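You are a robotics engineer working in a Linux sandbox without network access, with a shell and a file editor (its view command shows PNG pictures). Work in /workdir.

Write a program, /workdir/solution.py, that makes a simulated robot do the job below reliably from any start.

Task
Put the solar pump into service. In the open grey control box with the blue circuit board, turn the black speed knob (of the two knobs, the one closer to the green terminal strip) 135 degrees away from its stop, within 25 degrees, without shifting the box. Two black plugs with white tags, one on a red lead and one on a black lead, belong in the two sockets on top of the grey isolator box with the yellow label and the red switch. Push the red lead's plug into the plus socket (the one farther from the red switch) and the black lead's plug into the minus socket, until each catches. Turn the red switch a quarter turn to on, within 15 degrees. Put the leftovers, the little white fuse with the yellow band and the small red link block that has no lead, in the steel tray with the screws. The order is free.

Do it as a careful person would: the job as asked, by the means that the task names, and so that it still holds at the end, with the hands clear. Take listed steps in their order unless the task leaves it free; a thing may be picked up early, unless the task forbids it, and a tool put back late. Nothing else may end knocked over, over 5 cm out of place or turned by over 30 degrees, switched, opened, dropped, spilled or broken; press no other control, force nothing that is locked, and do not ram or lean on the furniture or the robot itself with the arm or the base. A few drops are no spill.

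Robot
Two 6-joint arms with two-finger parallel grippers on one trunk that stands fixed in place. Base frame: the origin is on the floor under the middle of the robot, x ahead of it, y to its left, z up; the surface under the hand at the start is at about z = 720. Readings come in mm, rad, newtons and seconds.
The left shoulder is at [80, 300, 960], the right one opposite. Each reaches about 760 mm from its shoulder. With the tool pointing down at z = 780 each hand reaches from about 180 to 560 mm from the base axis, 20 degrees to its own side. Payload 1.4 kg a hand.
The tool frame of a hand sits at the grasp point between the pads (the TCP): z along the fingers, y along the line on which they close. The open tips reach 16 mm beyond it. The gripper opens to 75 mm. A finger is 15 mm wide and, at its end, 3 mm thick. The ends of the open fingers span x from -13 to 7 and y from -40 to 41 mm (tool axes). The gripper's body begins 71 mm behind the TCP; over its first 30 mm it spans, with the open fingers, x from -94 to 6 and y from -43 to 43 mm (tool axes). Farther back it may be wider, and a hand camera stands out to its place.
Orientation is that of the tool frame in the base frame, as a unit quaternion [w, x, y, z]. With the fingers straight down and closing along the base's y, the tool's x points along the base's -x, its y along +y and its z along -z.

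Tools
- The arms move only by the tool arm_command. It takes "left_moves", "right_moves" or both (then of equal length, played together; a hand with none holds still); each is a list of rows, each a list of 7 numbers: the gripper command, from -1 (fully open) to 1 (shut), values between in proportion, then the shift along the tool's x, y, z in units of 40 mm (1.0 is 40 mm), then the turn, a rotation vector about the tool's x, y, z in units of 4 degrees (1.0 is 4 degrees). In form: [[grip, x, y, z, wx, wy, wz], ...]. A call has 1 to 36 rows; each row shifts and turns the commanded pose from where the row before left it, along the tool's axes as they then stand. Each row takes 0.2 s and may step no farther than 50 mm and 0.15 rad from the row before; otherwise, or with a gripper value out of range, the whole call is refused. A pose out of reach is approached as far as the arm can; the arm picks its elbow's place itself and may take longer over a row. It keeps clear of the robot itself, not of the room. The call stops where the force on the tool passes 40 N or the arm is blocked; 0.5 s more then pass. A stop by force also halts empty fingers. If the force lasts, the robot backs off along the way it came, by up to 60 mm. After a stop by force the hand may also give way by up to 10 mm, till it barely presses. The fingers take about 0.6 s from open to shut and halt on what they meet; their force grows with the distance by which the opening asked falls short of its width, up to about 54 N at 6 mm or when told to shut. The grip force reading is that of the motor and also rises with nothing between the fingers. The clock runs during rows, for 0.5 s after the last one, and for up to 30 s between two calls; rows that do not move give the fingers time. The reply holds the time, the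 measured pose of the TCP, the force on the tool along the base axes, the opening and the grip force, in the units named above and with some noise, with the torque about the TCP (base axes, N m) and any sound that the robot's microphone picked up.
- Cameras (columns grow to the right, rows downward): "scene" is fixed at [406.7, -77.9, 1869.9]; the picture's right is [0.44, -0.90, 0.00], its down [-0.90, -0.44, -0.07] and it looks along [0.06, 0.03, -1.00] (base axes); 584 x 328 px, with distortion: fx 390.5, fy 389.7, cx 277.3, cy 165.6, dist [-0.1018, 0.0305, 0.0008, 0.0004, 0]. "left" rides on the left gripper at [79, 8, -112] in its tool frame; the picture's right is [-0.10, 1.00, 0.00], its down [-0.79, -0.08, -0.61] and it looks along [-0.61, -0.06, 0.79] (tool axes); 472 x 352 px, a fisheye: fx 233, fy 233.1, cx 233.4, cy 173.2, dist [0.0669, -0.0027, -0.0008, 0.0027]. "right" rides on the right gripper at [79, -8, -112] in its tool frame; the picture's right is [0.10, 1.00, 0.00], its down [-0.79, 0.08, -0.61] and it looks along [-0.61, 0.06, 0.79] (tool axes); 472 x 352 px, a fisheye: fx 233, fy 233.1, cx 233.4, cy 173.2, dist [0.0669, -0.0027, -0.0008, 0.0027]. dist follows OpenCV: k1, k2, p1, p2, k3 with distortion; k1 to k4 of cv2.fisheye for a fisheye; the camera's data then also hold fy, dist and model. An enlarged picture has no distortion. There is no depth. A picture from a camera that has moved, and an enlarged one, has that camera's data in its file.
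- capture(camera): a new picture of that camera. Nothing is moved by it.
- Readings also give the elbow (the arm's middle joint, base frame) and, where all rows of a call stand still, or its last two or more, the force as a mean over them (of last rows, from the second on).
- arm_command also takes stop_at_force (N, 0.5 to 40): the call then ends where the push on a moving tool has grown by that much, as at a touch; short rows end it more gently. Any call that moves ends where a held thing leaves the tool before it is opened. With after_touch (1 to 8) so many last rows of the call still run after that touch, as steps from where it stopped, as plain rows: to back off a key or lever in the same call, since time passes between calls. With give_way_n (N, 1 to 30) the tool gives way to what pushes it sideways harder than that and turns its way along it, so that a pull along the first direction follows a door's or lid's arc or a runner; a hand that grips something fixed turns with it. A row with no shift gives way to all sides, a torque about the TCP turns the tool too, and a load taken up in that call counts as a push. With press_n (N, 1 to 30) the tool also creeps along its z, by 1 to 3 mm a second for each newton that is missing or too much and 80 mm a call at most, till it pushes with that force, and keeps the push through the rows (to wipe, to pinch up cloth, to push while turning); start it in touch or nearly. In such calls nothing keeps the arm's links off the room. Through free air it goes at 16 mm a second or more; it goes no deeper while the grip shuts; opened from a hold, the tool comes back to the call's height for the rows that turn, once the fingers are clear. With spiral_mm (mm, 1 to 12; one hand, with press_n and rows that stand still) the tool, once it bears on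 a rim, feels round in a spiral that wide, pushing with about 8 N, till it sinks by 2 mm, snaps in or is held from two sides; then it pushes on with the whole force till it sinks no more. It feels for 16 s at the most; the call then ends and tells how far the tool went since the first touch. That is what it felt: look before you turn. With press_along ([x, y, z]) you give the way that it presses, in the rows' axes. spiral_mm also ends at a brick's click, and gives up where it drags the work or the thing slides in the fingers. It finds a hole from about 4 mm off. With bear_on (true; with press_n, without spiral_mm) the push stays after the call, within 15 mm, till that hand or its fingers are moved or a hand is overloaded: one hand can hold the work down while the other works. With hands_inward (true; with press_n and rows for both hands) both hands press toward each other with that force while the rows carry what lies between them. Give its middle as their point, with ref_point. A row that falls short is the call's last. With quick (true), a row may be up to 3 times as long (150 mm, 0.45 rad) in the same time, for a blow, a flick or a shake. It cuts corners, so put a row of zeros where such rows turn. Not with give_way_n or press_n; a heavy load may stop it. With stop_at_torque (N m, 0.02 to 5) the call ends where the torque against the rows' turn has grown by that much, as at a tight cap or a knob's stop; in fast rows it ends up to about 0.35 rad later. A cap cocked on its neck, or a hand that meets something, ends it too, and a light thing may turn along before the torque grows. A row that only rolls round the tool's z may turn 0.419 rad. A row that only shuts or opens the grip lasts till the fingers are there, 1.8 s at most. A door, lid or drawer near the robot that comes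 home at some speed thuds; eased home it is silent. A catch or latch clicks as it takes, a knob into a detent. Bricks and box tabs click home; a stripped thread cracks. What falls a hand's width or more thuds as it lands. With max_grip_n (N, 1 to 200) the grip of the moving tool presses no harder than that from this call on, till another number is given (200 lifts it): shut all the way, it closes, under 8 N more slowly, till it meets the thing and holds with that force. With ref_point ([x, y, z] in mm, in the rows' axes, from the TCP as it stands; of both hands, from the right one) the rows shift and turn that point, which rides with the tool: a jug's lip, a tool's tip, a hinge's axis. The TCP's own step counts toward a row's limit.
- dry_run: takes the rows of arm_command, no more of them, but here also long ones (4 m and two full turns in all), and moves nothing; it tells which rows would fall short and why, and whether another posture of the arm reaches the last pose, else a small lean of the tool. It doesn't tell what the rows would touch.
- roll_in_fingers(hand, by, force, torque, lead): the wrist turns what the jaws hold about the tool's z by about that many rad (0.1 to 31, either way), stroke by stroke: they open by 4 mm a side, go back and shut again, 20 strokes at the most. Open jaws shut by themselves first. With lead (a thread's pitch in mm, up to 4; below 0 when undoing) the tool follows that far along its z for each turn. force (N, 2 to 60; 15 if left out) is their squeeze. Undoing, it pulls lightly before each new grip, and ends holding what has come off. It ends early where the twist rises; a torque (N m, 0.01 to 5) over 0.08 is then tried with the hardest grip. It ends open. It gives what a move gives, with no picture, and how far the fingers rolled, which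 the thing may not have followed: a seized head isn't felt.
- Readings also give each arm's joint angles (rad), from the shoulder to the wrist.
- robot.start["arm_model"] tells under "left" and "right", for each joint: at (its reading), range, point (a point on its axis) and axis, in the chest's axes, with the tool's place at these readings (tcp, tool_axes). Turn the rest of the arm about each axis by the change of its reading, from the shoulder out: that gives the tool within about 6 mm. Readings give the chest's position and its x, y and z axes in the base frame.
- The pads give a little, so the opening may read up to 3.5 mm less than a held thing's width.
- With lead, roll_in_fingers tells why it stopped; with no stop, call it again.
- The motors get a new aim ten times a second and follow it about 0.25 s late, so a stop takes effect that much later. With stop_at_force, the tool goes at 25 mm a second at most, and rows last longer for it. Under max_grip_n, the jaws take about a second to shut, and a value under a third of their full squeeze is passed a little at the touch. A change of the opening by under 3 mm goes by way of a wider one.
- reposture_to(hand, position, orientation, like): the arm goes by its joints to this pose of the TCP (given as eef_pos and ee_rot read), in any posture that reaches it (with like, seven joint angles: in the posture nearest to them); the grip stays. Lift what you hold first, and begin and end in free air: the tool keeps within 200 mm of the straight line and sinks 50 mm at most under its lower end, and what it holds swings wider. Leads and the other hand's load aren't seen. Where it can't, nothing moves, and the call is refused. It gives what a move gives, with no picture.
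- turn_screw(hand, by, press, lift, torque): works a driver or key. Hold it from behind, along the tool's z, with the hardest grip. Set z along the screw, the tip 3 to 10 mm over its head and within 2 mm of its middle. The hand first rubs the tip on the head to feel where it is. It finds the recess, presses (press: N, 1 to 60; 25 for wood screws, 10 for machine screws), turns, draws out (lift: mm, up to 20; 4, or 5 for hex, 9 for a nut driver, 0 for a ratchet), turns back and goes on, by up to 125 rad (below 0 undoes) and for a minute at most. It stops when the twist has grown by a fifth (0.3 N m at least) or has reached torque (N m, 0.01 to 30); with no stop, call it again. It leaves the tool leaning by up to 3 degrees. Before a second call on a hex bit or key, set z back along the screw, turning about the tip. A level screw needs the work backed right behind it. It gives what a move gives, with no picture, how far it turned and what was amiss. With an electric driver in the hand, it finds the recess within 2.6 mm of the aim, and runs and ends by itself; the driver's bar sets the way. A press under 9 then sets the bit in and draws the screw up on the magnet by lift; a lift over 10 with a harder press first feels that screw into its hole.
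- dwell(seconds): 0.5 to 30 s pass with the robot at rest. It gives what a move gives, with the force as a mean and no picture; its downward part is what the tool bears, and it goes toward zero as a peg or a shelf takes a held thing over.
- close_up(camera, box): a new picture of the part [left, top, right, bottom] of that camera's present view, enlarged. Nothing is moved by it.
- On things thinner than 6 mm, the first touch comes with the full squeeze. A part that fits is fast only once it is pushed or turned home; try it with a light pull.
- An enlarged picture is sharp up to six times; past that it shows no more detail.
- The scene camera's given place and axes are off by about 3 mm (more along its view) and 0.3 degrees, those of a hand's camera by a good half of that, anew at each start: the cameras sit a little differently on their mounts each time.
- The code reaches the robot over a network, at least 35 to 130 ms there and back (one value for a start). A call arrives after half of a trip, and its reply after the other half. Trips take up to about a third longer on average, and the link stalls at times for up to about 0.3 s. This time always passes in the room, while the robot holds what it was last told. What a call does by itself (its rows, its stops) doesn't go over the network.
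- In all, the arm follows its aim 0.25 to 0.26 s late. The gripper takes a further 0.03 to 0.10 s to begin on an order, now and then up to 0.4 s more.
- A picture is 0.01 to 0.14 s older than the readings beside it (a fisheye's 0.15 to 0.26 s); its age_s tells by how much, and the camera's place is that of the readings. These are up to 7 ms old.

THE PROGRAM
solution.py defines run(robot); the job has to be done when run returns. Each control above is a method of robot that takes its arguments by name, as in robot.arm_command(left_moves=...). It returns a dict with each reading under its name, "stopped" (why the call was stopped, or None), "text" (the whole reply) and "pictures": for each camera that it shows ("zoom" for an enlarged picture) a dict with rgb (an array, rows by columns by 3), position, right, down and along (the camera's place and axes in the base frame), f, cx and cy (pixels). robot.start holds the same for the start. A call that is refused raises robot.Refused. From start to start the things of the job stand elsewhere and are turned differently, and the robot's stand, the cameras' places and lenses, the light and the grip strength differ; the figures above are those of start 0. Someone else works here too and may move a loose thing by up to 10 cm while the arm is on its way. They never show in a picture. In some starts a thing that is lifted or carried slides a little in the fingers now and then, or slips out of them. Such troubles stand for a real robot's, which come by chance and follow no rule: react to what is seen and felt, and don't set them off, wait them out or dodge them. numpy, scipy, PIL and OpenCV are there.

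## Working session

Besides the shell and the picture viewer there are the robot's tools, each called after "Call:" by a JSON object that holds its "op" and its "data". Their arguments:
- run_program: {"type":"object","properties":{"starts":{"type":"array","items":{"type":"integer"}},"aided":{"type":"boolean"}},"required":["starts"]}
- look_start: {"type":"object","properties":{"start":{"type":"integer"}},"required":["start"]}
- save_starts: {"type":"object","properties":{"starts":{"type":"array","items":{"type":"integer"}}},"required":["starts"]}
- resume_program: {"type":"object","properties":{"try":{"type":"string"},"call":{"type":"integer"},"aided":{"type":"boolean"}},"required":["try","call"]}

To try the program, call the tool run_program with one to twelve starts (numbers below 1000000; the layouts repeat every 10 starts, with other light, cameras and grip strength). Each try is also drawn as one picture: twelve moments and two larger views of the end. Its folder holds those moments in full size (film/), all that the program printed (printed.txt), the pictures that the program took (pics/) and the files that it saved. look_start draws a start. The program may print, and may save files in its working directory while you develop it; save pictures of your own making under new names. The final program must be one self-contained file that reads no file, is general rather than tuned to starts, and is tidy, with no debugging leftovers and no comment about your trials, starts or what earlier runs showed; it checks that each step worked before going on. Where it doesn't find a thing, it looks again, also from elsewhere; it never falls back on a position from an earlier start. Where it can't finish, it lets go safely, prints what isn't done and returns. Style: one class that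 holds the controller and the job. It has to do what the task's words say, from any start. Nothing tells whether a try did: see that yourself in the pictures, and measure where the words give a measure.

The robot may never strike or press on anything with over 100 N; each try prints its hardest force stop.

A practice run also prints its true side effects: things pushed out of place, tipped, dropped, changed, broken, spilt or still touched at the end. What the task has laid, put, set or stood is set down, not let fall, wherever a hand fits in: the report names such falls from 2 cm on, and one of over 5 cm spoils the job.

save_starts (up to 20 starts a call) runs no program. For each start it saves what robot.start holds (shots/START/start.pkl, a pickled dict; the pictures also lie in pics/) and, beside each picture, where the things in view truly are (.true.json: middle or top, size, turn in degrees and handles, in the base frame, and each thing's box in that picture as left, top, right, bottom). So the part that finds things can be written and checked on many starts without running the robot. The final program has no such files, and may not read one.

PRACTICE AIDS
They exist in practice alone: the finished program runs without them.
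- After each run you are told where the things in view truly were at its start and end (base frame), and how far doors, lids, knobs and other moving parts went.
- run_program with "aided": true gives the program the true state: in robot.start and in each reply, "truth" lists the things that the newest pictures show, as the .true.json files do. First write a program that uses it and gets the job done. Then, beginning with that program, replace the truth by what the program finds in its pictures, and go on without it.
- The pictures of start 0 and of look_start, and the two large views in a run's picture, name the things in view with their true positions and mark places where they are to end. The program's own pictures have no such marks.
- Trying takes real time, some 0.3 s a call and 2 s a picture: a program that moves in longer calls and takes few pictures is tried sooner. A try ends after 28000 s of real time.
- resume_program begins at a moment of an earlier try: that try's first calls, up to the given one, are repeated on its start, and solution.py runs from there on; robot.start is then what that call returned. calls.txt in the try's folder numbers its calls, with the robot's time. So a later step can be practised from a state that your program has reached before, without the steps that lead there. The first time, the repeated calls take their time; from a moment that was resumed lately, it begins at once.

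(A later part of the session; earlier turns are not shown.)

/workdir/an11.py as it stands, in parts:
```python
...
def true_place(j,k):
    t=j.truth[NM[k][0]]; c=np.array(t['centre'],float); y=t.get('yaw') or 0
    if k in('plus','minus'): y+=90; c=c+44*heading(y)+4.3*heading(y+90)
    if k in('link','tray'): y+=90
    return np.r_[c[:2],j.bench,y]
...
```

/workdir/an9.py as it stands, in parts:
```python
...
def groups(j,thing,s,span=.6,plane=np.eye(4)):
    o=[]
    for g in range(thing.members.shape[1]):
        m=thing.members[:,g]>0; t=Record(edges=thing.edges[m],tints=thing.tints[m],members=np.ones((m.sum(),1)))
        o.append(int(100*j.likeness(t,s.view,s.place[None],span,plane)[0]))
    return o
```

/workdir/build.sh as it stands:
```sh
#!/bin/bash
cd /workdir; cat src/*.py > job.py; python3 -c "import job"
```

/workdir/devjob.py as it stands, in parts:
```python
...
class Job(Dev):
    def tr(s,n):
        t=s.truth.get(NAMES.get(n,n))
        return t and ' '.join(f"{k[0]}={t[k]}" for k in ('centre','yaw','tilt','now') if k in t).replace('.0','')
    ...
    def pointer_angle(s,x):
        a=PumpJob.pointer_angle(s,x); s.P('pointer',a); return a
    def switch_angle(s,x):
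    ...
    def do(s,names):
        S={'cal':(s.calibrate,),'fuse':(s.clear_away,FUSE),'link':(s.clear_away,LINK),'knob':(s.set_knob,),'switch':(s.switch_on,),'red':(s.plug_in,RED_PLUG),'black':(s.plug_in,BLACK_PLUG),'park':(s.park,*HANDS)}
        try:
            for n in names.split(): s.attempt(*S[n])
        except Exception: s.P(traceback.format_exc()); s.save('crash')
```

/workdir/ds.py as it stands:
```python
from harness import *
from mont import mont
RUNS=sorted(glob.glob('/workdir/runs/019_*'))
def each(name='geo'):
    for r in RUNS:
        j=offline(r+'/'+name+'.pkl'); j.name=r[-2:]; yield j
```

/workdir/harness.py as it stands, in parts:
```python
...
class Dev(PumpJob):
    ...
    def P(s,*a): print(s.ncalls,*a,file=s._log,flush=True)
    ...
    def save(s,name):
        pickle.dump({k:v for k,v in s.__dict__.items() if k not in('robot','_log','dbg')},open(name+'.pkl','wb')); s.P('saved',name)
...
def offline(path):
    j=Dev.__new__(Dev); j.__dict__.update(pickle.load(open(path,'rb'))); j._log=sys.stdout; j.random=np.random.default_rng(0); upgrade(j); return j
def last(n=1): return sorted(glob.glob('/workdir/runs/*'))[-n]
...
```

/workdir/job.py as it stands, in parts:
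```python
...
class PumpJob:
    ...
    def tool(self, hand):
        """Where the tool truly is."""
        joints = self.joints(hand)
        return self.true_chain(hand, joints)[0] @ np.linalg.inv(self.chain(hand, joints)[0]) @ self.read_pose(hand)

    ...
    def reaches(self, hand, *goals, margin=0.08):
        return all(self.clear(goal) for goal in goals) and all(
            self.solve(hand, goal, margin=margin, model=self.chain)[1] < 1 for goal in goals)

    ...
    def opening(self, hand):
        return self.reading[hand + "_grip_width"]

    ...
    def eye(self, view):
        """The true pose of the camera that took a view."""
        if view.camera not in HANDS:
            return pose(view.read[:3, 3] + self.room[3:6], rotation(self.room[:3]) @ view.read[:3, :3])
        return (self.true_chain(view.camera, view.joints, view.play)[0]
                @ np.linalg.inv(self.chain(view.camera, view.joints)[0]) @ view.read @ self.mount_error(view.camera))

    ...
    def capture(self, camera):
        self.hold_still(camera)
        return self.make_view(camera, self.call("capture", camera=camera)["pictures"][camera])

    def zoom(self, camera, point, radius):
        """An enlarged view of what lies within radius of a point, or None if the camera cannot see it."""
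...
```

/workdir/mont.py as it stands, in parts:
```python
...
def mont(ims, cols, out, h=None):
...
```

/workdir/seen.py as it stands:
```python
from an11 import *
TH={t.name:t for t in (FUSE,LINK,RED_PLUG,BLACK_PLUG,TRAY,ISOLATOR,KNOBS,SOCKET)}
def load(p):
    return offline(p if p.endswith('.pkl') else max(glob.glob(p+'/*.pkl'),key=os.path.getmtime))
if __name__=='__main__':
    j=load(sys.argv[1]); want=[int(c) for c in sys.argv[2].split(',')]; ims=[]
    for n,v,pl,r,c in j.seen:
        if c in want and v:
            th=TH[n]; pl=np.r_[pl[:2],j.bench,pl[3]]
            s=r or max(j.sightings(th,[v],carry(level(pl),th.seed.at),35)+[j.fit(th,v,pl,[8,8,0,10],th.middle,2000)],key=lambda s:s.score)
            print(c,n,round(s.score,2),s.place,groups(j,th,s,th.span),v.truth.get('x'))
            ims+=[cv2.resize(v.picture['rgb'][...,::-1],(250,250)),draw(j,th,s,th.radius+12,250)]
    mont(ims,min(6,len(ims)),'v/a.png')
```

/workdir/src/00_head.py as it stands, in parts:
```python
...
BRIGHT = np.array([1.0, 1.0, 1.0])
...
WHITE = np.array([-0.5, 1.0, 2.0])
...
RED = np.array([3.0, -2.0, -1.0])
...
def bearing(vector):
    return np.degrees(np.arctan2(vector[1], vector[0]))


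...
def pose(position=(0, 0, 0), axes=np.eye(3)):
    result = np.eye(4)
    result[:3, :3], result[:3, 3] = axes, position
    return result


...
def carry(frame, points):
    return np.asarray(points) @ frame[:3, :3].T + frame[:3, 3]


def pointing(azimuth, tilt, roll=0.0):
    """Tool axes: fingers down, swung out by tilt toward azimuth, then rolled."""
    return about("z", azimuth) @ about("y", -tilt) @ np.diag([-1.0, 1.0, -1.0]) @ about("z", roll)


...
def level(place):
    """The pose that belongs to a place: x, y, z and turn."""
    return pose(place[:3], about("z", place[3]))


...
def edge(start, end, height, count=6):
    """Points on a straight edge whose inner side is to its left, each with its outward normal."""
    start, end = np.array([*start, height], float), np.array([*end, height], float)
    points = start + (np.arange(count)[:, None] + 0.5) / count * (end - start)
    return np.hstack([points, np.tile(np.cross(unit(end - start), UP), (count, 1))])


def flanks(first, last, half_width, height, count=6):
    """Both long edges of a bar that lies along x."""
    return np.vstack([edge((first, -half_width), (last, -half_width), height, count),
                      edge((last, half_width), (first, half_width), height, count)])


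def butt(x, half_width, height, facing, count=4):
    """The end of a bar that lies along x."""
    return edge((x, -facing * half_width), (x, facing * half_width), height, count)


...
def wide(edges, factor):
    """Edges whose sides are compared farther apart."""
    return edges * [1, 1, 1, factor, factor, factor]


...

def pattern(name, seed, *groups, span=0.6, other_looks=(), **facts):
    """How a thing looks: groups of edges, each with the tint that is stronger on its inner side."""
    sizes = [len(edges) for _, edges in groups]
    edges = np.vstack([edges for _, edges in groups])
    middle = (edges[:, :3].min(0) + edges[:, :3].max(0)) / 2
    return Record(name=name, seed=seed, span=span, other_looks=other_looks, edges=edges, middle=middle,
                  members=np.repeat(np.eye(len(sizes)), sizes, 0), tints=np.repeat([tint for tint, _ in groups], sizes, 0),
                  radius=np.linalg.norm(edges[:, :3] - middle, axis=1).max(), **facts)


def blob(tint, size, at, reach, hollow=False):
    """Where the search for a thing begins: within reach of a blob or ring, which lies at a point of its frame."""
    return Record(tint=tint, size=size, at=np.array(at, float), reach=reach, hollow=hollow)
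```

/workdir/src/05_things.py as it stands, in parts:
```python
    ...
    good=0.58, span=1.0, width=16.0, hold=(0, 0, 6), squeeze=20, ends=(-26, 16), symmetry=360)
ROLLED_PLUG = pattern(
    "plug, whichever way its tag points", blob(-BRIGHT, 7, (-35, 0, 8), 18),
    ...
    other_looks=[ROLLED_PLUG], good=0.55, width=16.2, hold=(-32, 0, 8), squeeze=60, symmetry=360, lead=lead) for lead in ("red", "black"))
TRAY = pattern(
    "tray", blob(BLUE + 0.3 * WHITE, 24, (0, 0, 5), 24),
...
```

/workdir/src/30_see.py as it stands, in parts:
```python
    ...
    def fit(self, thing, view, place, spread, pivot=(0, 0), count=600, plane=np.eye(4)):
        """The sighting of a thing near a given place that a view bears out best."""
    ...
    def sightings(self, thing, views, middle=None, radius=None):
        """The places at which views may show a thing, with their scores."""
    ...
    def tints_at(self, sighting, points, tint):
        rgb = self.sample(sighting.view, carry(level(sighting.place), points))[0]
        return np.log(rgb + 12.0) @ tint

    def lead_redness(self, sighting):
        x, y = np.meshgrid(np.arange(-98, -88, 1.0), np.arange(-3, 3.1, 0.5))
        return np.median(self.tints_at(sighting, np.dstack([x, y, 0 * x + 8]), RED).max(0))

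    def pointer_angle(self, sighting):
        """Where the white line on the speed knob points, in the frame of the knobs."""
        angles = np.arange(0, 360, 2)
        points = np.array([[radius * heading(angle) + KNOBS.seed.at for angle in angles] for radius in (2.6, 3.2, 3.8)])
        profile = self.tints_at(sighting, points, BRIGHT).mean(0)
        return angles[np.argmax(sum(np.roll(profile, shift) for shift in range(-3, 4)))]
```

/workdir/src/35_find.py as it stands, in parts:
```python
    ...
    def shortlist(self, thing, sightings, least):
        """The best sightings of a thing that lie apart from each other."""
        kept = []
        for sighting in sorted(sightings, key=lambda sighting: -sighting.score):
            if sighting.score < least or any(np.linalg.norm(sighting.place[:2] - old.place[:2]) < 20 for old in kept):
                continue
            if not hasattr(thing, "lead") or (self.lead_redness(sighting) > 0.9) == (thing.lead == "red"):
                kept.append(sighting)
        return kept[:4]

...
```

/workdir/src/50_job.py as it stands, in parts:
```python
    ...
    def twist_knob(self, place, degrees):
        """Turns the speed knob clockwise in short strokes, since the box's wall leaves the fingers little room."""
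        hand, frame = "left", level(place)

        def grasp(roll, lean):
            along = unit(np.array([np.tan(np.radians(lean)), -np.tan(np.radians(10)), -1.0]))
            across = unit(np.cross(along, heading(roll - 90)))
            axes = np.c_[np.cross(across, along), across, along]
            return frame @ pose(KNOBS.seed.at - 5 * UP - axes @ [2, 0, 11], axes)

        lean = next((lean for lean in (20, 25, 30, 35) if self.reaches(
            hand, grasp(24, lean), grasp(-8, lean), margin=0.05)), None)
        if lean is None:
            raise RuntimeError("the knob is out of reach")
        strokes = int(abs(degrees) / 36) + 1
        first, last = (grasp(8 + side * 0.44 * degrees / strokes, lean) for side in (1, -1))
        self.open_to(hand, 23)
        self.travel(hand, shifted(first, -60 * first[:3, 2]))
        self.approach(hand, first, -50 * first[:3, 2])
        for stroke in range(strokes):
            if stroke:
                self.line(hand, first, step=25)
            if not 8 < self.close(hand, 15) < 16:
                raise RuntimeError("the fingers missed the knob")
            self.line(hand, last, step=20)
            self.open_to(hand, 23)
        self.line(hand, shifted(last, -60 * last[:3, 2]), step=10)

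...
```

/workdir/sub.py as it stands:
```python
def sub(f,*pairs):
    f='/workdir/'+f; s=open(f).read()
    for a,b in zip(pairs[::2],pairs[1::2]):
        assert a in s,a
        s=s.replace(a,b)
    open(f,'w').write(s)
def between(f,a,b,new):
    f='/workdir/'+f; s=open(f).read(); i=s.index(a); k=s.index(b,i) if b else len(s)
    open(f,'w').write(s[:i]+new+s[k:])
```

View /workdir/v/a.png

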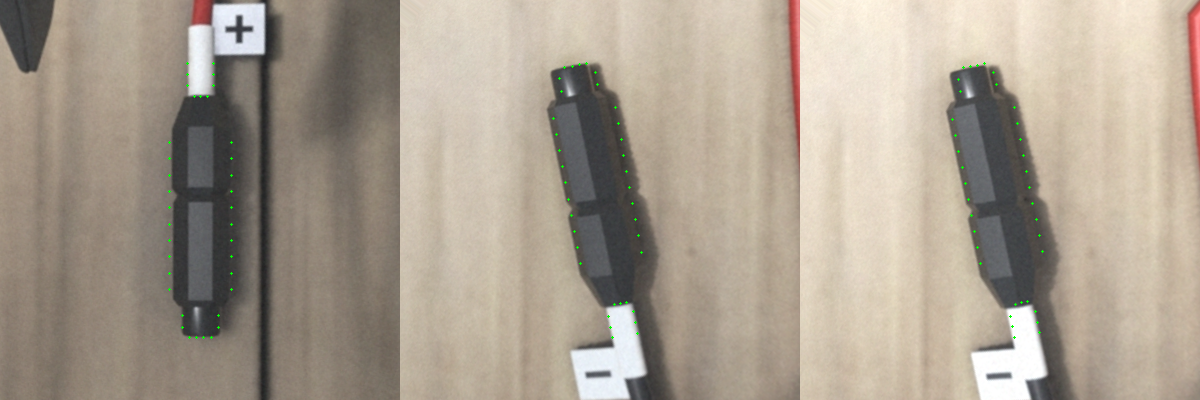

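```bash
cd /workdir; python3 - <<'E'
from sub import *
between('src/00_head.py','def pattern(','def blob(','''def pattern(name, seed, *groups, hint=None, span=0.6, other_looks=(), **facts):
    """How a thing looks: groups of edges, each with the tint that is stronger on its inner side. Every group has
    to show; a hint is a group that may be missing."""
    sizes = np.array([len(edges) for _, edges in groups])
    members = np.repeat(np.eye(len(sizes)), sizes, 0)
    if hint:
        groups += (hint,)
        members = np.vstack([members, np.tile(0.3 * sizes / len(hint[1]), (len(hint[1]), 1))])
    edges = np.vstack([edges for _, edges in groups])
    middle = (edges[:, :3].min(0) + edges[:, :3].max(0)) / 2
    return Record(name=name, seed=seed, span=span, other_looks=other_looks, edges=edges, members=members,
                  tints=np.vstack([[tint] * len(edges) for tint, edges in groups]), middle=middle,
                  radius=np.linalg.norm(edges[:, :3] - middle, axis=1).max(), **facts)


''')
between('src/05_things.py','ROLLED_PLUG = pattern(','TRAY = pattern(','''PLUG_BODY = np.vstack([flanks(-56, -11, 8.1, 8, 10), flanks(-8, -1, 5, 8, 2), butt(0, 4, 8, 1)])
ROLLED_PLUG = pattern(
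    "plug whose tag points any way", blob(-BRIGHT, 7, (-35, 0, 8), 18),
    (-BRIGHT, PLUG_BODY), (-BRIGHT, wide(PLUG_BODY[:20], 4)), (-BRIGHT, wide(PLUG_BODY[20:], 3)),
    (WHITE, wide(flanks(-77, -68, 3.5, 8, 3), 1.5)), (WHITE, wide(butt(-66, 2.5, 10, 1, 3), 2)))
RED_PLUG, BLACK_PLUG = (pattern(
    f"{lead} lead's plug", blob(WHITE, 5, (-84, -8, 8), 5),
    (WHITE, edge((-67, 3.5), (-85, 3.5), 8)), (WHITE, edge((-76, -3.5), (-67, -3.5), 8, 3)),
    (WHITE, butt(-66, 2.5, 10, 1, 3)), (WHITE, butt(-85.5, 2.5, 10, -1, 3)),
    (WHITE, np.vstack([edge((-92, -5), (-92, -17), 8, 4), edge((-91, -17.5), (-79, -17.5), 8, 4),
                       edge((-78, -17), (-78, -6), 8, 4)])),
    (-WHITE, np.vstack([edge((-83.8, -15), (-83.8, -6), 8, 2), edge((-86.2, -6), (-86.2, -15), 8, 2)])),
    hint=(-BRIGHT, PLUG_BODY), other_looks=[ROLLED_PLUG], good=0.55,
    width=16.2, hold=(-32, 0, 8), squeeze=60, symmetry=360, lead=lead) for lead in ("red", "black"))
''')
between('src/30_see.py','    def lead_redness','    def pointer_angle','''    def lead_colour(self, sighting):
        """The colour of the lead at what was taken for a plug, or None if its body is not dark."""
        def patch(first, last, half_width, tint):
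            x, y = np.meshgrid(np.arange(first, last), np.arange(-half_width, half_width + 0.1, 0.5))
            return self.tints_at(sighting, np.dstack([x, y, 0 * x + 8]), tint)

        if np.median(patch(-83, -69, 1, BRIGHT)) - np.percentile(patch(-55, -12, 3, BRIGHT), 90) < 1.5:
            return None
        return "red" if np.median(patch(-98, -88, 3, RED).max(0)) > 0.9 else "black"

''')
sub('src/35_find.py','(self.lead_redness(sighting) > 0.9) == (thing.lead == "red")','self.lead_colour(sighting) == thing.lead')
sub('an9.py','m=thing.members[:,g]>0;','m=thing.members[:,g]==1;')
E
./build.sh; cat > an16.py <<'E'
from seen import *
j=load('runs/021_start10')
for n,v,pl,r,c in j.seen:
    if 'plug' in n and v and c<300:
        S=[j.fit(t,v,np.r_[pl[:2],j.bench,pl[3]],[8,8,0,10],RED_PLUG.middle,2000) for t in (RED_PLUG,ROLLED_PLUG)]
        print(c,n[:5],*[f'{s.score:.2f} {s.place[[0,1,3]]} {groups(j,t,s)} {j.lead_colour(s)}' for s,t in zip(S,(RED_PLUG,ROLLED_PLUG))])
for j in each():
    t0=time.time(); o=[]
    for th in (Record(**{**vars(RED_PLUG),'other_looks':()}),ROLLED_PLUG):
        S=j.sightings(th,j.views); P=[true_place(j,k) for k in ('plus','minus')]
        K=[]
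        for s in sorted(S,key=lambda s:-s.score):
            if len(K)<5 and not any(np.linalg.norm(s.place[:2]-k.place[:2])<20 for k in K) and j.lead_colour(s): K.append(s)
        o.append(' '.join(f"{s.view.camera[0]}{s.score*100:.0f}"+''.join(c for c,p in zip('+-',P) if np.linalg.norm((s.place-p)[:2])<20)+(f"({s.place[0]:.0f},{s.place[1]:.0f})" if s.score>.65 and min(np.linalg.norm((s.place-p)[:2]) for p in P)>20 else '') for s in K[:6]))
    o.append(' '.join(f"{s.score*100:.0f}" for k in ('plus','minus') for s in [max(j.sightings(RED_PLUG,j.shots[k][:1]),key=lambda s:s.score)]))
    print(j.name,' | '.join(o),round(time.time()-t0))
E
python3 an16.py
```

```text
176 red l 0.85 [417.6  29.4  90. ] [88, 92, 94, 93, 93, 89] red 0.84 [417.5  30.2  90.5] [77, 87, 91, 90, 93] red
180 red l 0.84 [417.2  25.1  90.1] [87, 91, 93, 94, 94, 87] red 0.76 [417.2  24.8  90.1] [67, 76, 86, 91, 94] red
260 black 0.85 [449.1 178.6 -97.9] [90, 89, 92, 94, 93, 90] black 0.58 [449.2 179.2 -98.4] [56, 41, 82, 85, 93] black
265 black 0.80 [447.7 175.5 -97.8] [83, 82, 90, 92, 92, 90] black 0.63 [447.8 176.2 -98. ] [59, 72, 54, 85, 91] black
289 black 0.49 [ 348.5 -147.1  262.2] [91, 61, 93, 62, 37, 52] black 0.67 [ 342.4 -147.2  258.1] [58, 66, 75, 91, 85] black
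295 black 0.47 [ 348.5 -146.6  -97.4] [85, 76, 93, 57, 40, 37] black 0.65 [ 342.9 -145.8 -101.7] [50, 68, 78, 90, 94] black
10 s90- s86+ r53 s46 l40 | r87+ l67(412,-34) l65(566,418) l65 r64 | 84 84 30
12 l85+ l75- l63 l61 r57 | r85+ s77(557,-191) r74(457,107) l70(617,525) l70(721,346) | 87 72 27
13 l85+ s73- l69(623,489) l66(468,321) r59 | r83+ r71(274,335) r69(406,38) l66(566,475) r66(533,-214) | 50 73 28
14 s91- s89+ l51 l46 s46 | r87+ s69(612,-242) l65(463,-36) l65 l64 | 85 79 28
15 s90- s90+ r64 r61 l61 | l91+ l72(464,451) l71(628,332) l68(455,-41) l67(724,159) | 85 67 29
16 s93+ s92- s53 r42 l35 | l86+ r83+ s61 s57 r55 | 73 63 28
17 s92+ s82- r67(417,-71) r59 r53 | s84+ l67(572,474) r64 r63 r60 | 81 73 29
18 s90+ s83- r60 l51 l45 | r88+ r54 l53 s52 r52 | 82 73 26
19 s90+ l75- l65 l53 l50- | s91+ l73(625,333) l69(718,346) l67(775,148) r64 | 90 72 25
```

```bash
cd /workdir; python3 - <<'E'
from sub import *
sub('src/05_things.py','(WHITE, wide(butt(-66, 2.5, 10, 1, 3), 2)))','''(WHITE, wide(butt(-66, 2.5, 10, 1, 3), 2)),
    (WHITE, wide(butt(-86, 2, 10, -1, 3), 4)))''')
E
./build.sh; python3 an16.py | cut -c1-230
```

```text
176 red l 0.85 [417.6  29.4  90. ] [88, 92, 94, 93, 93, 89] red 0.85 [417.5  30.2  90.5] [77, 87, 91, 90, 93, 94] red
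180 red l 0.84 [417.2  25.1  90.1] [87, 91, 93, 94, 94, 87] red 0.78 [417.3  24.8  89.8] [68, 76, 86, 90, 94, 95] red
260 black 0.85 [449.1 178.6 -97.9] [90, 89, 92, 94, 93, 90] black 0.62 [449.2 179.2 -98.4] [56, 41, 82, 85, 93, 93] black
265 black 0.80 [447.7 175.5 -97.8] [83, 82, 90, 92, 92, 90] black 0.66 [447.8 176.2 -97.9] [58, 73, 54, 86, 92, 92] black
289 black 0.49 [ 348.5 -147.1  262.2] [91, 61, 93, 62, 37, 52] black 0.69 [ 342.5 -147.2  258.2] [57, 67, 75, 91, 87, 93] black
295 black 0.47 [ 348.5 -146.6  -97.4] [85, 76, 93, 57, 40, 37] black 0.68 [ 342.9 -145.7 -101.6] [48, 69, 79, 91, 94, 92] black
10 s90- s86+ r53 s46 l40 | r87+ l67(566,418) l67(443,414) l67(541,418) l58 | 85 84 29
12 l85+ l75- l63 l61 r57 | r86+ l72(617,525) r72(457,106) l71(721,346) l67(563,471) | 87 72 27
13 l85+ s73- l69(623,489) l66(468,321) r59 | l85+ l69(423,194) l68(569,473) l67(366,-106) l65- | 50 73 26
14 s91- s89+ l51 l46 s46 | r88+ l64 l63 l61 r58 | 85 79 23
15 s90- s90+ r64 r61 l61 | l91+ l67(691,184) l66(476,334) l63 l63 | 85 67 23
16 s93+ s92- s53 r42 l35 | l87+ r84+ s58- l56 l55 | 73 63 24
17 s92+ s82- r67(417,-71) r59 r53 | s85+ l69(572,474) r65(449,198) r64 l61 | 81 73 23
18 s90+ s83- r60 l51 l45 | s88+ l57 r56 r55 l54 | 82 73 23
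19 s90+ l75- l65 l53 l50- | s91+ l70(775,148) l69(558,472) l68(718,347) l65(617,523) | 91 72 23
```

```bash
cd /workdir; sed -n 28,42p runs/021_start10/log.txt | cut -c1-200; cat > solution.py <<'E'
import sys; sys.path.insert(0,'/workdir')
from devjob import *
class K(Job):
    def snap(s,tag):
        F=level(s.places['knobs']); s.K.append(s.zoom('left',carry(F,KNOBS.seed.at),35))
        T=np.linalg.inv(F)@s.tool('left'); s.P(tag,carry(T,[2,0,11]),'roll',round(bearing(T[:3,1])),'w',s.opening('left'),s.tr('knobs'),s.tr('pump controller box'))
    def close(s,h,f):
        s.snap('before'); w=Job.close(s,h,f); s.snap('shut'); return w
    def open_to(s,h,w):
        if s.arms[h].grip==1: s.snap('turned')
        Job.open_to(s,h,w)
def run(robot):
    j=K(robot,'/workdir/runs/021_start10/c141.pkl',141); j.K=[]
    j.tries=1; j.saving=False
    j.do('knob'); j.save('k')
E
```

```text
146 pointer 158
153 lowered 4 err [-0.8 -0.1 -0.8] 0.2
158 TROUBLE set_knob RuntimeError('the fingers missed the knob')
160 == set_knob  the fingers missed the knob 71s t=294
160 saved c160
165 see isolator r 0.73 [ 668.6 -273.7    0.4] | c=[665, -278, 794] n=0
169 see socket r 0.86 [ 646.6 -147.1  -45.2] | None
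173 see socket r 0.87 [ 646.3 -195.5  134.6] | None
176 see red lead's plug r 0.78 [417.5  29.5  90.1] | c=[419, -21, 729] y=0 t=90
176 pick red lead's plug right [0.37, -0.0, -0.93] 12
180 see red lead's plug r 0.78 [417.3  24.9  90. ] | c=[419, -21, 729] y=0 t=90
185 lowered 4 err [-0.7 -0.3  0.3] 0.3
187 picked w 16.0
203 wiggle (-6, -6, -3) [ 4.3 -3.5  0. ] w 16.0
204 wiggle (0, 3, 0) [ 9.  -3.6  8.7] w 16.0
```

Call:
{"op": "resume_program", "data": {"try": "021_start10", "call": 141, "aided": true}}

```text
start 10: the program ran to its end; ended at 296 s after 30 calls; force stops 0; side effects: none; picture: runs/024_start10/film.png
truly, at the start (base frame, mm): plus array plug middle [419.0, -21.0, 729.0], turned 0.0 degrees; array isolator box middle [680.0, -230.0, 780.0], turned -90.0 degrees; minus array plug middle [451.0, 220.0, 729.0], turned 171.0 degrees; isolator switch middle [665.0, -278.0, 794.0], turned to 0.0 degrees (shut 0.0, open 90.0); yellow-banded suspect fuse middle [216.0, 2.0, 725.0], turned -177.0 degrees; screw tray middle [274.0, -308.0, 728.0], turned 163.0 degrees; tank sensor link middle [214.0, -30.0, 727.0], turned -90.0 degrees; knurled cover screw middle [281.0, -273.0, 728.0], turned -148.0 degrees; knurled cover screw middle [274.0, -295.0, 728.0], turned -148.0 degrees; knurled cover screw middle [268.0, -317.0, 728.0], turned -148.0 degrees; knurled cover screw middle [261.0, -339.0, 728.0], turned -148.0 degrees; battery gland nut middle [509.0, 366.0, 767.0], turned to 0.0 degrees (shut 0.0, open 180.0); solar gland nut middle [502.0, 342.0, 767.0], turned to 0.0 degrees (shut 0.0, open 180.0); pump gland nut middle [492.0, 307.0, 767.0], turned to 0.0 degrees (shut 0.0, open 180.0); black array lead middle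 [417.0, 582.0, 723.0]; red array lead middle [440.0, -293.0, 723.0]
truly, at the end (base frame, mm): speed knob middle [592.0, 238.0, 773.0], turned to 32.3 degrees (shut 0.0, open 270.0); plus array plug middle [419.0, -21.0, 729.0], turned 0.0 degrees; array isolator box middle [680.0, -230.0, 780.0], turned -90.0 degrees; minus array plug middle [451.0, 220.0, 729.0], turned 171.0 degrees; isolator switch middle [665.0, -278.0, 794.0], turned to 0.0 degrees (shut 0.0, open 90.0); yellow-banded suspect fuse middle [307.0, -295.0, 729.0], turned 72.0 degrees; screw tray middle [275.0, -309.0, 728.0], turned 164.0 degrees; tank sensor link middle [290.0, -340.0, 731.0], turned 161.0 degrees; TANK terminal screw middle [558.0, 258.0, 766.0], turned to 0.0 degrees (shut 0.0, open 360.0); timer knob middle [624.0, 232.0, 773.0], turned to 0.0 degrees (shut 0.0, open 270.0); sensor gland nut middle [489.0, 276.0, 767.0], turned to 0.0 degrees (shut 0.0, open 180.0); pump control box middle [646.0, 301.0, 759.0], turned -102.0 degrees; pump gland nut middle [492.0, 307.0, 767.0], turned to 0.0 degrees (shut 0.0, open 180.0); solar gland nut middle [502.0, 342.0, 767.0], turned to 0.0 degrees (shut 0.0, open 180.0); battery gland nut middle [509.0, 366.0, 767.0], turned to 0.0 degrees (shut 0.0, open 180.0); ballpoint pen middle [621.0, 88.0, 733.0], turned -88.0 degrees
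truly, parts that move: isolator switch turns from 0 (shut) to 90 (open) degrees: 0 at the start, 0 to 0 on the way, 0 at the end; battery gland nut turns from 0 (shut) to 180 (open) degrees: 0 at the start, 0 to 0 on the way, 0 at the end; solar gland nut turns from 0 (shut) to 180 (open) degrees: 0 at the start, 0 to 0 on the way, 0 at the end; pump gland nut turns from 0 (shut) to 180 (open) degrees: 0 at the start, 0 to 0 on the way, 0 at the end; speed knob turns from 0 (shut) to 270 (open) degrees: 0 at the start, 0 to 32.9 on the way, 32.3 at the end; sensor gland nut turns from 0 (shut) to 180 (open) degrees: 0 at the start, 0 to 0 on the way, 0 at the end; tank test switch turns from -20 (shut) to 20 (open) degrees: -20 at the start, -20 to -20 on the way, -20 at the end; timer knob turns from 0 (shut) to 270 (open) degrees: 0 at the start, 0 to 0 on the way, 0 at the end
```

```bash
cd /workdir; cat $(ls -d runs/* | tail -1)/log.txt | cut -c1-260; python3 - <<'E'
from an9 import *
j=offline(last()+'/k.pkl'); mont([v.picture['rgb'][...,::-1].copy() for v in j.K[:9]],3,'v/a.png',330); print([k for k in j.truth if 'box' in k])
E
```

```text
146 see knobs l 0.89 [593.8 241.4 -10.7] | c=[592, 239, 773] n=0
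146 pointer 162
152 lowered 3 err [-0.9  0.  -0.9] 0.2
154 before [-0.9 -0.1 53.7] roll -157 w 23.2 c=[592, 239, 773] n=-0 None
155 closed 15.7
157 shut [-4.  -1.1 52.2] roll -157 w 15.7 c=[592, 239, 773] n=-0 None
160 turned [-4.2 -1.4 52.8] roll 174 w 16.8 c=[592, 239, 773] n=32.9 None
164 before [-2.9 -0.8 49.3] roll -157 w 23.8 c=[592, 239, 773] n=32.6 None
165 closed 16.2
167 shut [-3.4 -1.  49.5] roll -157 w 16.2 c=[592, 239, 773] n=32.3 None
167 TROUBLE set_knob RuntimeError('the fingers missed the knob')
169 turned [-3.4 -1.  49.5] roll -157 w 16.2 c=[592, 239, 773] n=32.3 None
171 == set_knob  the fingers missed the knob 95s t=296
171 saved k
['array isolator box', 'control box cover', 'pump control box']
```

View /workdir/v/a.png

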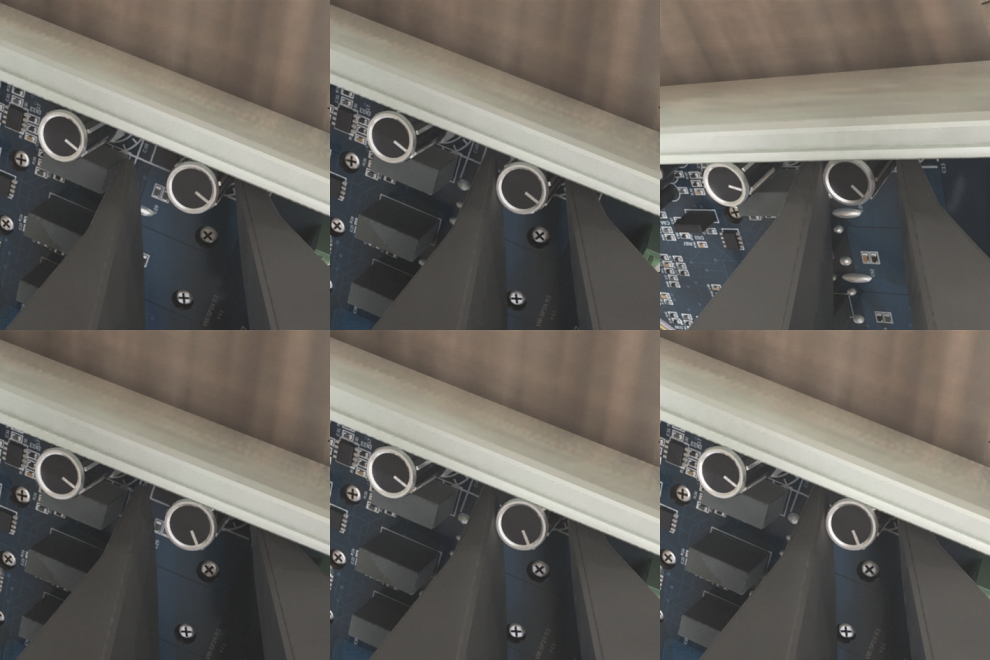

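```bash
cd /workdir; python3 - <<'E'
from sub import *
sub('src/50_job.py','if not 8 < self.close(hand, 15) < 16:','if not 8 < self.close(hand, 15) < 20:')
sub('devjob.py',"s.P('pointer',a)","s.P('pointer',a,s.tr('pump control box'))")
E
./build.sh; cat > solution.py <<'E'
import sys; sys.path.insert(0,'/workdir')
from devjob import *
def run(robot):
    j=Job(robot,'/workdir/runs/021_start10/c141.pkl',141); j.tries=2
    j.do('knob red black switch park'); j.capture('scene')
E
```

```text
(no output)
```

Call:
{"op": "resume_program", "data": {"try": "021_start10", "call": 141, "aided": true}}

```text
start 10: the program ran to its end; ended at 707 s after 196 calls; force stops 0; side effects: none; picture: runs/025_start10/film.png
truly, at the start (base frame, mm): plus array plug middle [419.0, -21.0, 729.0], turned 0.0 degrees; array isolator box middle [680.0, -230.0, 780.0], turned -90.0 degrees; minus array plug middle [451.0, 220.0, 729.0], turned 171.0 degrees; isolator switch middle [665.0, -278.0, 794.0], turned to 0.0 degrees (shut 0.0, open 90.0); yellow-banded suspect fuse middle [216.0, 2.0, 725.0], turned -177.0 degrees; screw tray middle [274.0, -308.0, 728.0], turned 163.0 degrees; tank sensor link middle [214.0, -30.0, 727.0], turned -90.0 degrees; knurled cover screw middle [281.0, -273.0, 728.0], turned -148.0 degrees; knurled cover screw middle [274.0, -295.0, 728.0], turned -148.0 degrees; knurled cover screw middle [268.0, -317.0, 728.0], turned -148.0 degrees; knurled cover screw middle [261.0, -339.0, 728.0], turned -148.0 degrees; battery gland nut middle [509.0, 366.0, 767.0], turned to 0.0 degrees (shut 0.0, open 180.0); solar gland nut middle [502.0, 342.0, 767.0], turned to 0.0 degrees (shut 0.0, open 180.0); pump gland nut middle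 [492.0, 307.0, 767.0], turned to 0.0 degrees (shut 0.0, open 180.0); black array lead middle [417.0, 582.0, 723.0]; red array lead middle [440.0, -293.0, 723.0]
truly, at the end (base frame, mm): speed knob middle [592.0, 239.0, 773.0], turned to 139.4 degrees (shut 0.0, open 270.0); plus array plug middle [638.0, -149.0, 829.0], turned 109.0 degrees; array isolator box middle [680.0, -230.0, 780.0], turned -90.0 degrees; minus array plug middle [638.0, -186.0, 829.0], turned 98.0 degrees; isolator switch middle [666.0, -279.0, 794.0], turned to 90.0 degrees (shut 0.0, open 90.0); yellow-banded suspect fuse middle [307.0, -295.0, 729.0], turned 72.0 degrees; screw tray middle [275.0, -309.0, 728.0], turned 164.0 degrees; tank sensor link middle [290.0, -340.0, 731.0], turned 161.0 degrees; knurled cover screw middle [262.0, -339.0, 728.0], turned -148.0 degrees; knurled cover screw middle [268.0, -318.0, 728.0], turned -148.0 degrees; knurled cover screw middle [275.0, -295.0, 728.0], turned -148.0 degrees; knurled cover screw middle [281.0, -273.0, 728.0], turned -148.0 degrees; battery gland nut middle [509.0, 366.0, 767.0], turned to 0.0 degrees (shut 0.0, open 180.0); solar gland nut middle [501.0, 343.0, 767.0], turned to 0.0 degrees (shut 0.0, open 180.0); sealed battery No. 1 middle [480.0, -700.0, 770.0], turned -86.0 degrees; pump gland nut middle [492.0, 308.0, 767.0], turned to 0.0 degrees (shut 0.0, open 180.0)
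truly, parts that move: isolator switch turns from 0 (shut) to 90 (open) degrees: 0 at the start, 0 to 90 on the way, 90 at the end; battery gland nut turns from 0 (shut) to 180 (open) degrees: 0 at the start, 0 to 0 on the way, 0 at the end; solar gland nut turns from 0 (shut) to 180 (open) degrees: 0 at the start, 0 to 0 on the way, 0 at the end; pump gland nut turns from 0 (shut) to 180 (open) degrees: 0 at the start, 0 to 0 on the way, 0 at the end; speed knob turns from 0 (shut) to 270 (open) degrees: 0 at the start, 0 to 139.4 on the way, 139.4 at the end; tank test switch turns from -20 (shut) to 20 (open) degrees: -20 at the start, -20 to -20 on the way, -20 at the end; timer knob turns from 0 (shut) to 270 (open) degrees: 0 at the start, 0 to 0 on the way, 0 at the end; sensor gland nut turns from 0 (shut) to 180 (open) degrees: 0 at the start, 0 to 0 on the way, 0 at the end
```

```bash
cd /workdir; cat $(ls -d runs/* | tail -1)/log.txt | grep -v "side held\|see socket\|saved" | cut -c1-200
```

```text
146 see knobs l 0.89 [593.7 241.1 -10.3] | c=[592, 239, 773] n=0
146 pointer 158 c=[646, 301, 759] y=-102 t=0
155 lowered 6 err [-1.  -1.1 -0.4] 0.6
156 closed 15.4
160 closed 16.2
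164 closed 17.4
168 closed 17.1
176 see knobs l 0.89 [593.9 241.7 -10.6] | c=[592, 239, 773] n=139.4
176 pointer 24 c=[646, 301, 759] y=-102 t=0
176 == set_knob  ok 107s t=322
180 see isolator r 0.74 [ 668.7 -273.4    0.6] | c=[665, -278, 794] n=0
190 see red lead's plug r 0.87 [417.5  30.   90.3] | c=[419, -21, 729] y=0 t=90
190 pick red lead's plug right [0.37, -0.0, -0.93] 12
194 see red lead's plug r 0.81 [417.6  25.   89.9] | c=[419, -21, 729] y=0 t=90
199 lowered 4 err [-3.2 -1.2  0.6] 0.9
200 closed 16.0
201 picked w 16.0
209 sight mouth [ 642.1 -150.6  791.9] tip [ 633.4 -146.3  834.5] d [-9.8 -0.8 -2.1] ax [-4.2 -1.4]
214 sight mouth [ 642.3 -150.8  791.6] tip [ 640.6 -151.1  837.6] d [ 1.4  0.1 -0.5] ax [0.8 0.4]
221 wiggle (-6, -6, -3) [ 0.7  1.3 -3.2] w 16.0
222 wiggle (-4, -12, -3) [ 0.9  1.4 -4.1] w 16.0
223 wiggle (-4, -17, -3) [ 0.5  1.7 -5.4] w 16.0
224   >> arm_command heard: snap
224 wiggle (-4, -22, -3) [-0.5  1.6 -7.9] w 16.0
225 seat True [ 1.8  1.9 -4.7]
230 == plug_in red lead's plug ok 250s t=471
235 see black lead's plug l 0.86 [449.1 178.6 -97.8] | c=[451, 220, 729] y=171 t=90
236 pick black lead's plug left [0.0, 0.0, -1.0] 0
240 see black lead's plug l 0.83 [447.2 174.5 -98.3] | c=[451, 220, 729] y=171 t=90
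245 lowered 4 err [-1.4 -0.6 -0.3] 0.2
246 closed 15.1
247 picked w 15.1
247 put left [ 355.6 -111.5  719.5  280. ]
256 lowered 6 err [ 0.2 -1.2  2.4] 0.1
264 see black lead's plug r 0.82 [ 352.8 -108.1  -85.1] | c=[344, -66, 729] y=-176 t=90
264 pick black lead's plug right [0.37, -0.0, -0.93] 0
268 see black lead's plug r 0.75 [ 351.2 -110.8  -85.2] | c=[344, -66, 729] y=-176 t=90
274 lowered 5 err [-1.9 -0.6  1.7] 0.5
275 closed 15.7
276 picked w 15.7
285 sight mouth [ 642.4 -197.   791.8] tip [ 633.9 -195.3  840.5] d [-7.9 -0.2  3.7] ax [3.4 1.1]
290 sight mouth [ 642.5 -197.3  791.5] tip [ 639.  -195.8  839.5] d [-0.2 -0.2  0.4] ax [-2.9 -0.6]
298 wiggle (-6, -6, -3) [ 0.1  1.1 -2.6] w 15.7
299 wiggle (-4, -12, -3) [ 0.1  0.9 -3.6] w 15.7
300 wiggle (-4, -17, -3) [-0.2  1.1 -4.5] w 15.7
301   >> arm_command heard: snap
301 wiggle (-4, -22, -3) [-0.9  2.2 -7.6] w 15.7
302 seat True [ 1.2  2.  -4.3]
307 == plug_in black lead's plug ok 305s t=654
313 see isolator r 0.69 [ 668.3 -276.9   -0.1] | c=[665, -278, 794] n=0
313 switch 0
319 lowered 4 err [-1.6  0.5 -0.4] 0.4
320 closed 10.1
329   >> arm_command heard: click
335 see isolator r 0.61 [ 667.8 -276.6   -0.3] | c=[666, -279, 794] n=90
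335 switch 91
335 == switch_on  ok 78s t=703
336 == park  ok 4s t=707
```

```bash
cd /workdir; python3 - <<'E'
from an9 import *
j=offline(last()+'/c335.pkl')
V=[v for v in j.allviews if v.call in (283,285,307,313,335)]
s=cv2.imread(sorted(glob.glob(last()+'/pics/*scene.png'))[-1])[60:328,160:460]
mont([v.picture['rgb'][...,::-1].copy() for v in V]+[s],3,'v/a.png',400)
E
```

```text
(no output)
```

View /workdir/v/a.png

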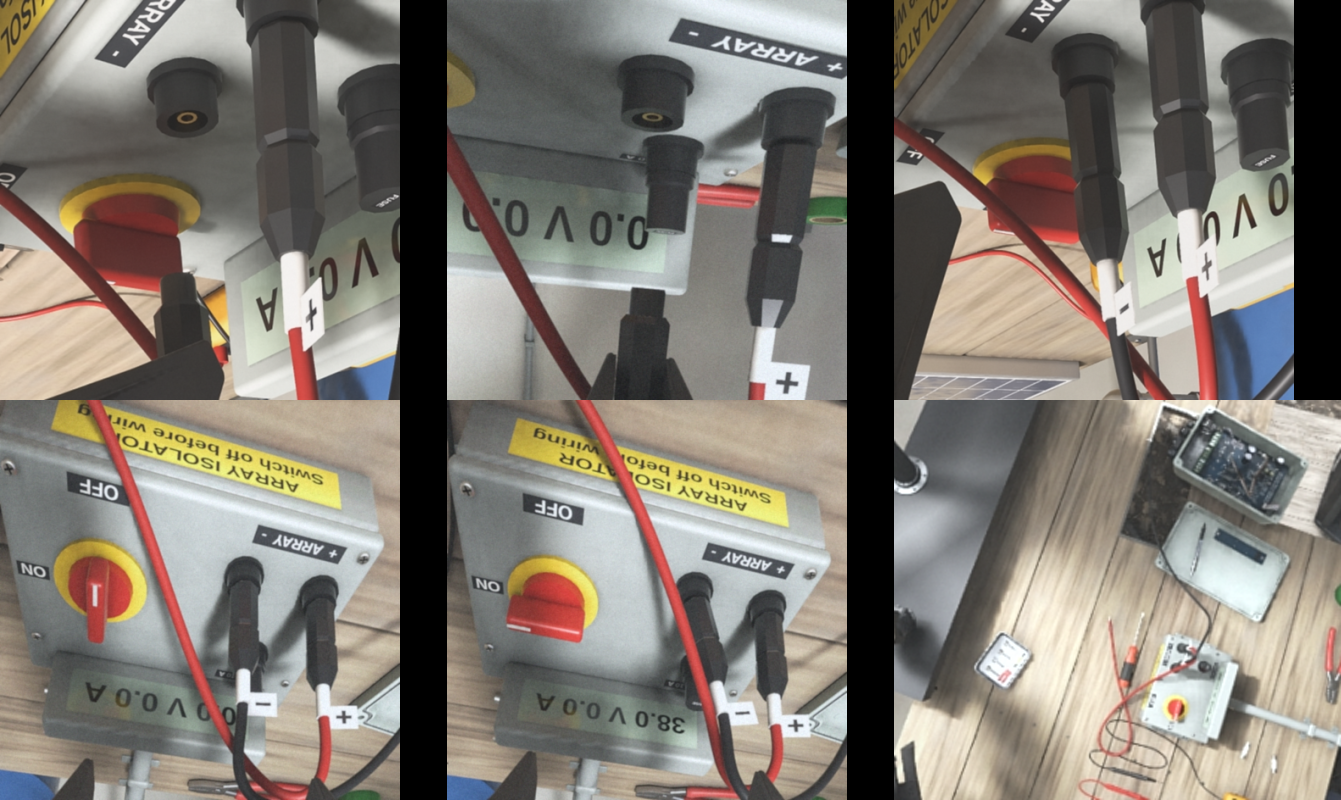

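```bash
cd /workdir; python3 - <<'E'
from an9 import *
j=offline(last()+'/c335.pkl'); print(np.degrees(j.arms['right'].limits).round())
g=lambda *r: np.stack(np.meshgrid(*[np.linspace(a,b,9) for a,b in r]),-1).reshape(-1,3)
H=np.vstack([g((-94,6),(-43,43),(-71,-130)),g((20,93),(-22,22),(-98,-127))])
def clr(T,place):
    P=carry(np.linalg.inv(level(place))@T,H); s=np.array([-25,79.3]); d=np.hypot(np.linalg.norm(P[:,:2]-s,axis=1),np.maximum(0,P[:,2]-175)); return d.min()
for name,f in (('now',lambda a,t:pointing(a/10,t,-a)),('az/4',lambda a,t:pointing(a/4,t,-a*.85)),('az/3',lambda a,t:pointing(a/3,t,-a*.78)),('flip',lambda a,t:pointing(a/10,t,180-a))):
  for tilt in (45,52,60):
    o=[]
    for off in ((0,0),(50,0),(0,50),(50,50)):
        place=np.array([668+off[0],-276+off[1],j.bench,0])
        G=[level(place)@pose(81*UP-8*f(a,tilt)[:,2],f(a,tilt)) for a in (0,45,90,100)]
        o.append(''.join('ny'[int(j.reaches('right',T))] for T in G))
    print(name,tilt,o,[round(clr(T,place)) for T in G],'closing',[(round(bearing(T[:3,1])%180),round(57*np.arcsin(T[2,1]))) for T in G])
E
```

```text
[[-148.  173.]
 [ -88.  118.]
 [   2.  175.]
 [ -88.   88.]
 [   2.  178.]
 [-118.  118.]]
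now 45 ['yyyy', 'yyyy', 'yyyy', 'yyyy'] [36, 1, 13, 25] closing [(90, 0), (130, -30), (9, -45), (24, -44)]
now 52 ['yyyy', 'yyyy', 'yyyy', 'yyyy'] [36, 10, 24, 33] closing [(90, 0), (126, -34), (9, -52), (26, -51)]
now 60 ['yyyy', 'yyyy', 'yyyy', 'yyyy'] [38, 21, 35, 43] closing [(90, 0), (121, -38), (9, -60), (29, -58)]
az/4 45 ['yyyy', 'yyyy', 'yyyy', 'yyyy'] [36, 9, 19, 32] closing [(90, 0), (130, -26), (4, -43), (18, -45)]
az/4 52 ['yyyy', 'yyyy', 'yyyy', 'yyyy'] [36, 18, 31, 42] closing [(90, 0), (127, -29), (1, -50), (17, -51)]
az/4 60 ['yyyy', 'yyyy', 'yyyy', 'yyyy'] [38, 30, 44, 54] closing [(90, 0), (123, -32), (177, -57), (15, -59)]
az/3 45 ['yyyy', 'yyyy', 'yyyy', 'yyyy'] [36, 12, 27, 36] closing [(90, 0), (131, -24), (3, -41), (17, -44)]
az/3 52 ['yyyy', 'yyyy', 'yyyy', 'yyyy'] [36, 23, 38, 47] closing [(90, 0), (128, -27), (180, -48), (14, -50)]
az/3 60 ['yyyy', 'yyyy', 'yyyy', 'yyyy'] [38, 34, 51, 60] closing [(90, 0), (124, -30), (174, -54), (10, -58)]
flip 45 ['nnyy', 'nnyy', 'nnyy', 'nnyy'] [45, 26, 47, 58] closing [(90, 0), (130, 30), (9, 45), (24, 44)]
flip 52 ['nnyy', 'nnyy', 'nnyy', 'nnyy'] [49, 35, 58, 68] closing [(90, 0), (126, 34), (9, 52), (26, 51)]
flip 60 ['nnyy', 'nnyy', 'nnyy', 'nnyy'] [54, 45, 69, 77] closing [(90, 0), (121, 38), (9, 60), (29, 58)]
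```

```bash
cd /workdir; python3 - <<'E'
from an9 import *
j=offline(last()+'/c335.pkl')
g=lambda *r: np.stack(np.meshgrid(*[np.linspace(a,b,9) for a,b in r]),-1).reshape(-1,3)
H=np.vstack([g((-94,6),(-43,43),(-71,-130)),g((20,93),(-22,22),(-98,-127))])
def clr(T,place):
    P=carry(np.linalg.inv(level(place))@T,H); s=np.array([-25,79.3]); d=np.hypot(np.linalg.norm(P[:,:2]-s,axis=1),np.maximum(0,P[:,2]-175)); return d.min()
for share in (.4,.5,.6,.7):
  for tilt in (45,52):
    def f(a,t):
        r=np.radians(a*(1-share)); return pointing(a*share,t,-np.degrees(np.arctan2(np.sin(r),np.cos(r)*np.cos(np.radians(t)))))
    o=[]
    for off in ((0,0),(50,0),(0,50),(50,50)):
        place=np.array([668+off[0],-276+off[1],j.bench,0])
        G=[level(place)@pose(81*UP-8*f(a,tilt)[:,2],f(a,tilt)) for a in (0,25,45,65,90,105)]
        o.append(''.join('ny'[int(j.reaches('right',T))] for T in G))
    print(share,tilt,o,[round(clr(T,place)) for T in G],'closing',[(round(bearing(T[:3,1])%180),round(57*np.arcsin(T[2,1]))) for T in G[2::2]])
E
```

```text
0.4 45 ['yyyyyy', 'yyyyyy', 'yyyyyy', 'yyyyyy'] [36, 14, 16, 28, 35, 41] closing [(135, -24), (0, -39)]
0.4 52 ['yyyyyy', 'yyyyyy', 'yyyyyy', 'yyyyyy'] [36, 14, 28, 37, 45, 55] closing [(135, -30), (0, -46)]
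0.5 45 ['yyyyyy', 'yyyyyy', 'yyyyyy', 'yyyyyy'] [36, 19, 20, 35, 45, 50] closing [(135, -21), (0, -35)]
0.5 52 ['yyyyyy', 'yyyyyy', 'yyyyyy', 'yyyyyy'] [36, 19, 32, 45, 55, 64] closing [(135, -26), (0, -42)]
0.6 45 ['yyyyyy', 'yyyynn', 'yyyyyy', 'yyyynn'] [36, 24, 24, 41, 54, 58] closing [(135, -17), (0, -30)]
0.6 52 ['yyyyyn', 'yyyyyn', 'yyyyyy', 'yyyyyn'] [36, 25, 36, 53, 65, 72] closing [(135, -21), (0, -37)]
0.7 45 ['yyyyyn', 'yyynnn', 'yyyyyn', 'yyynnn'] [36, 29, 29, 46, 61, 66] closing [(135, -13), (0, -24)]
0.7 52 ['yyyyyn', 'yyyynn', 'yyyyyy', 'yyyynn'] [36, 31, 40, 59, 74, 79] closing [(135, -17), (0, -30)]
```

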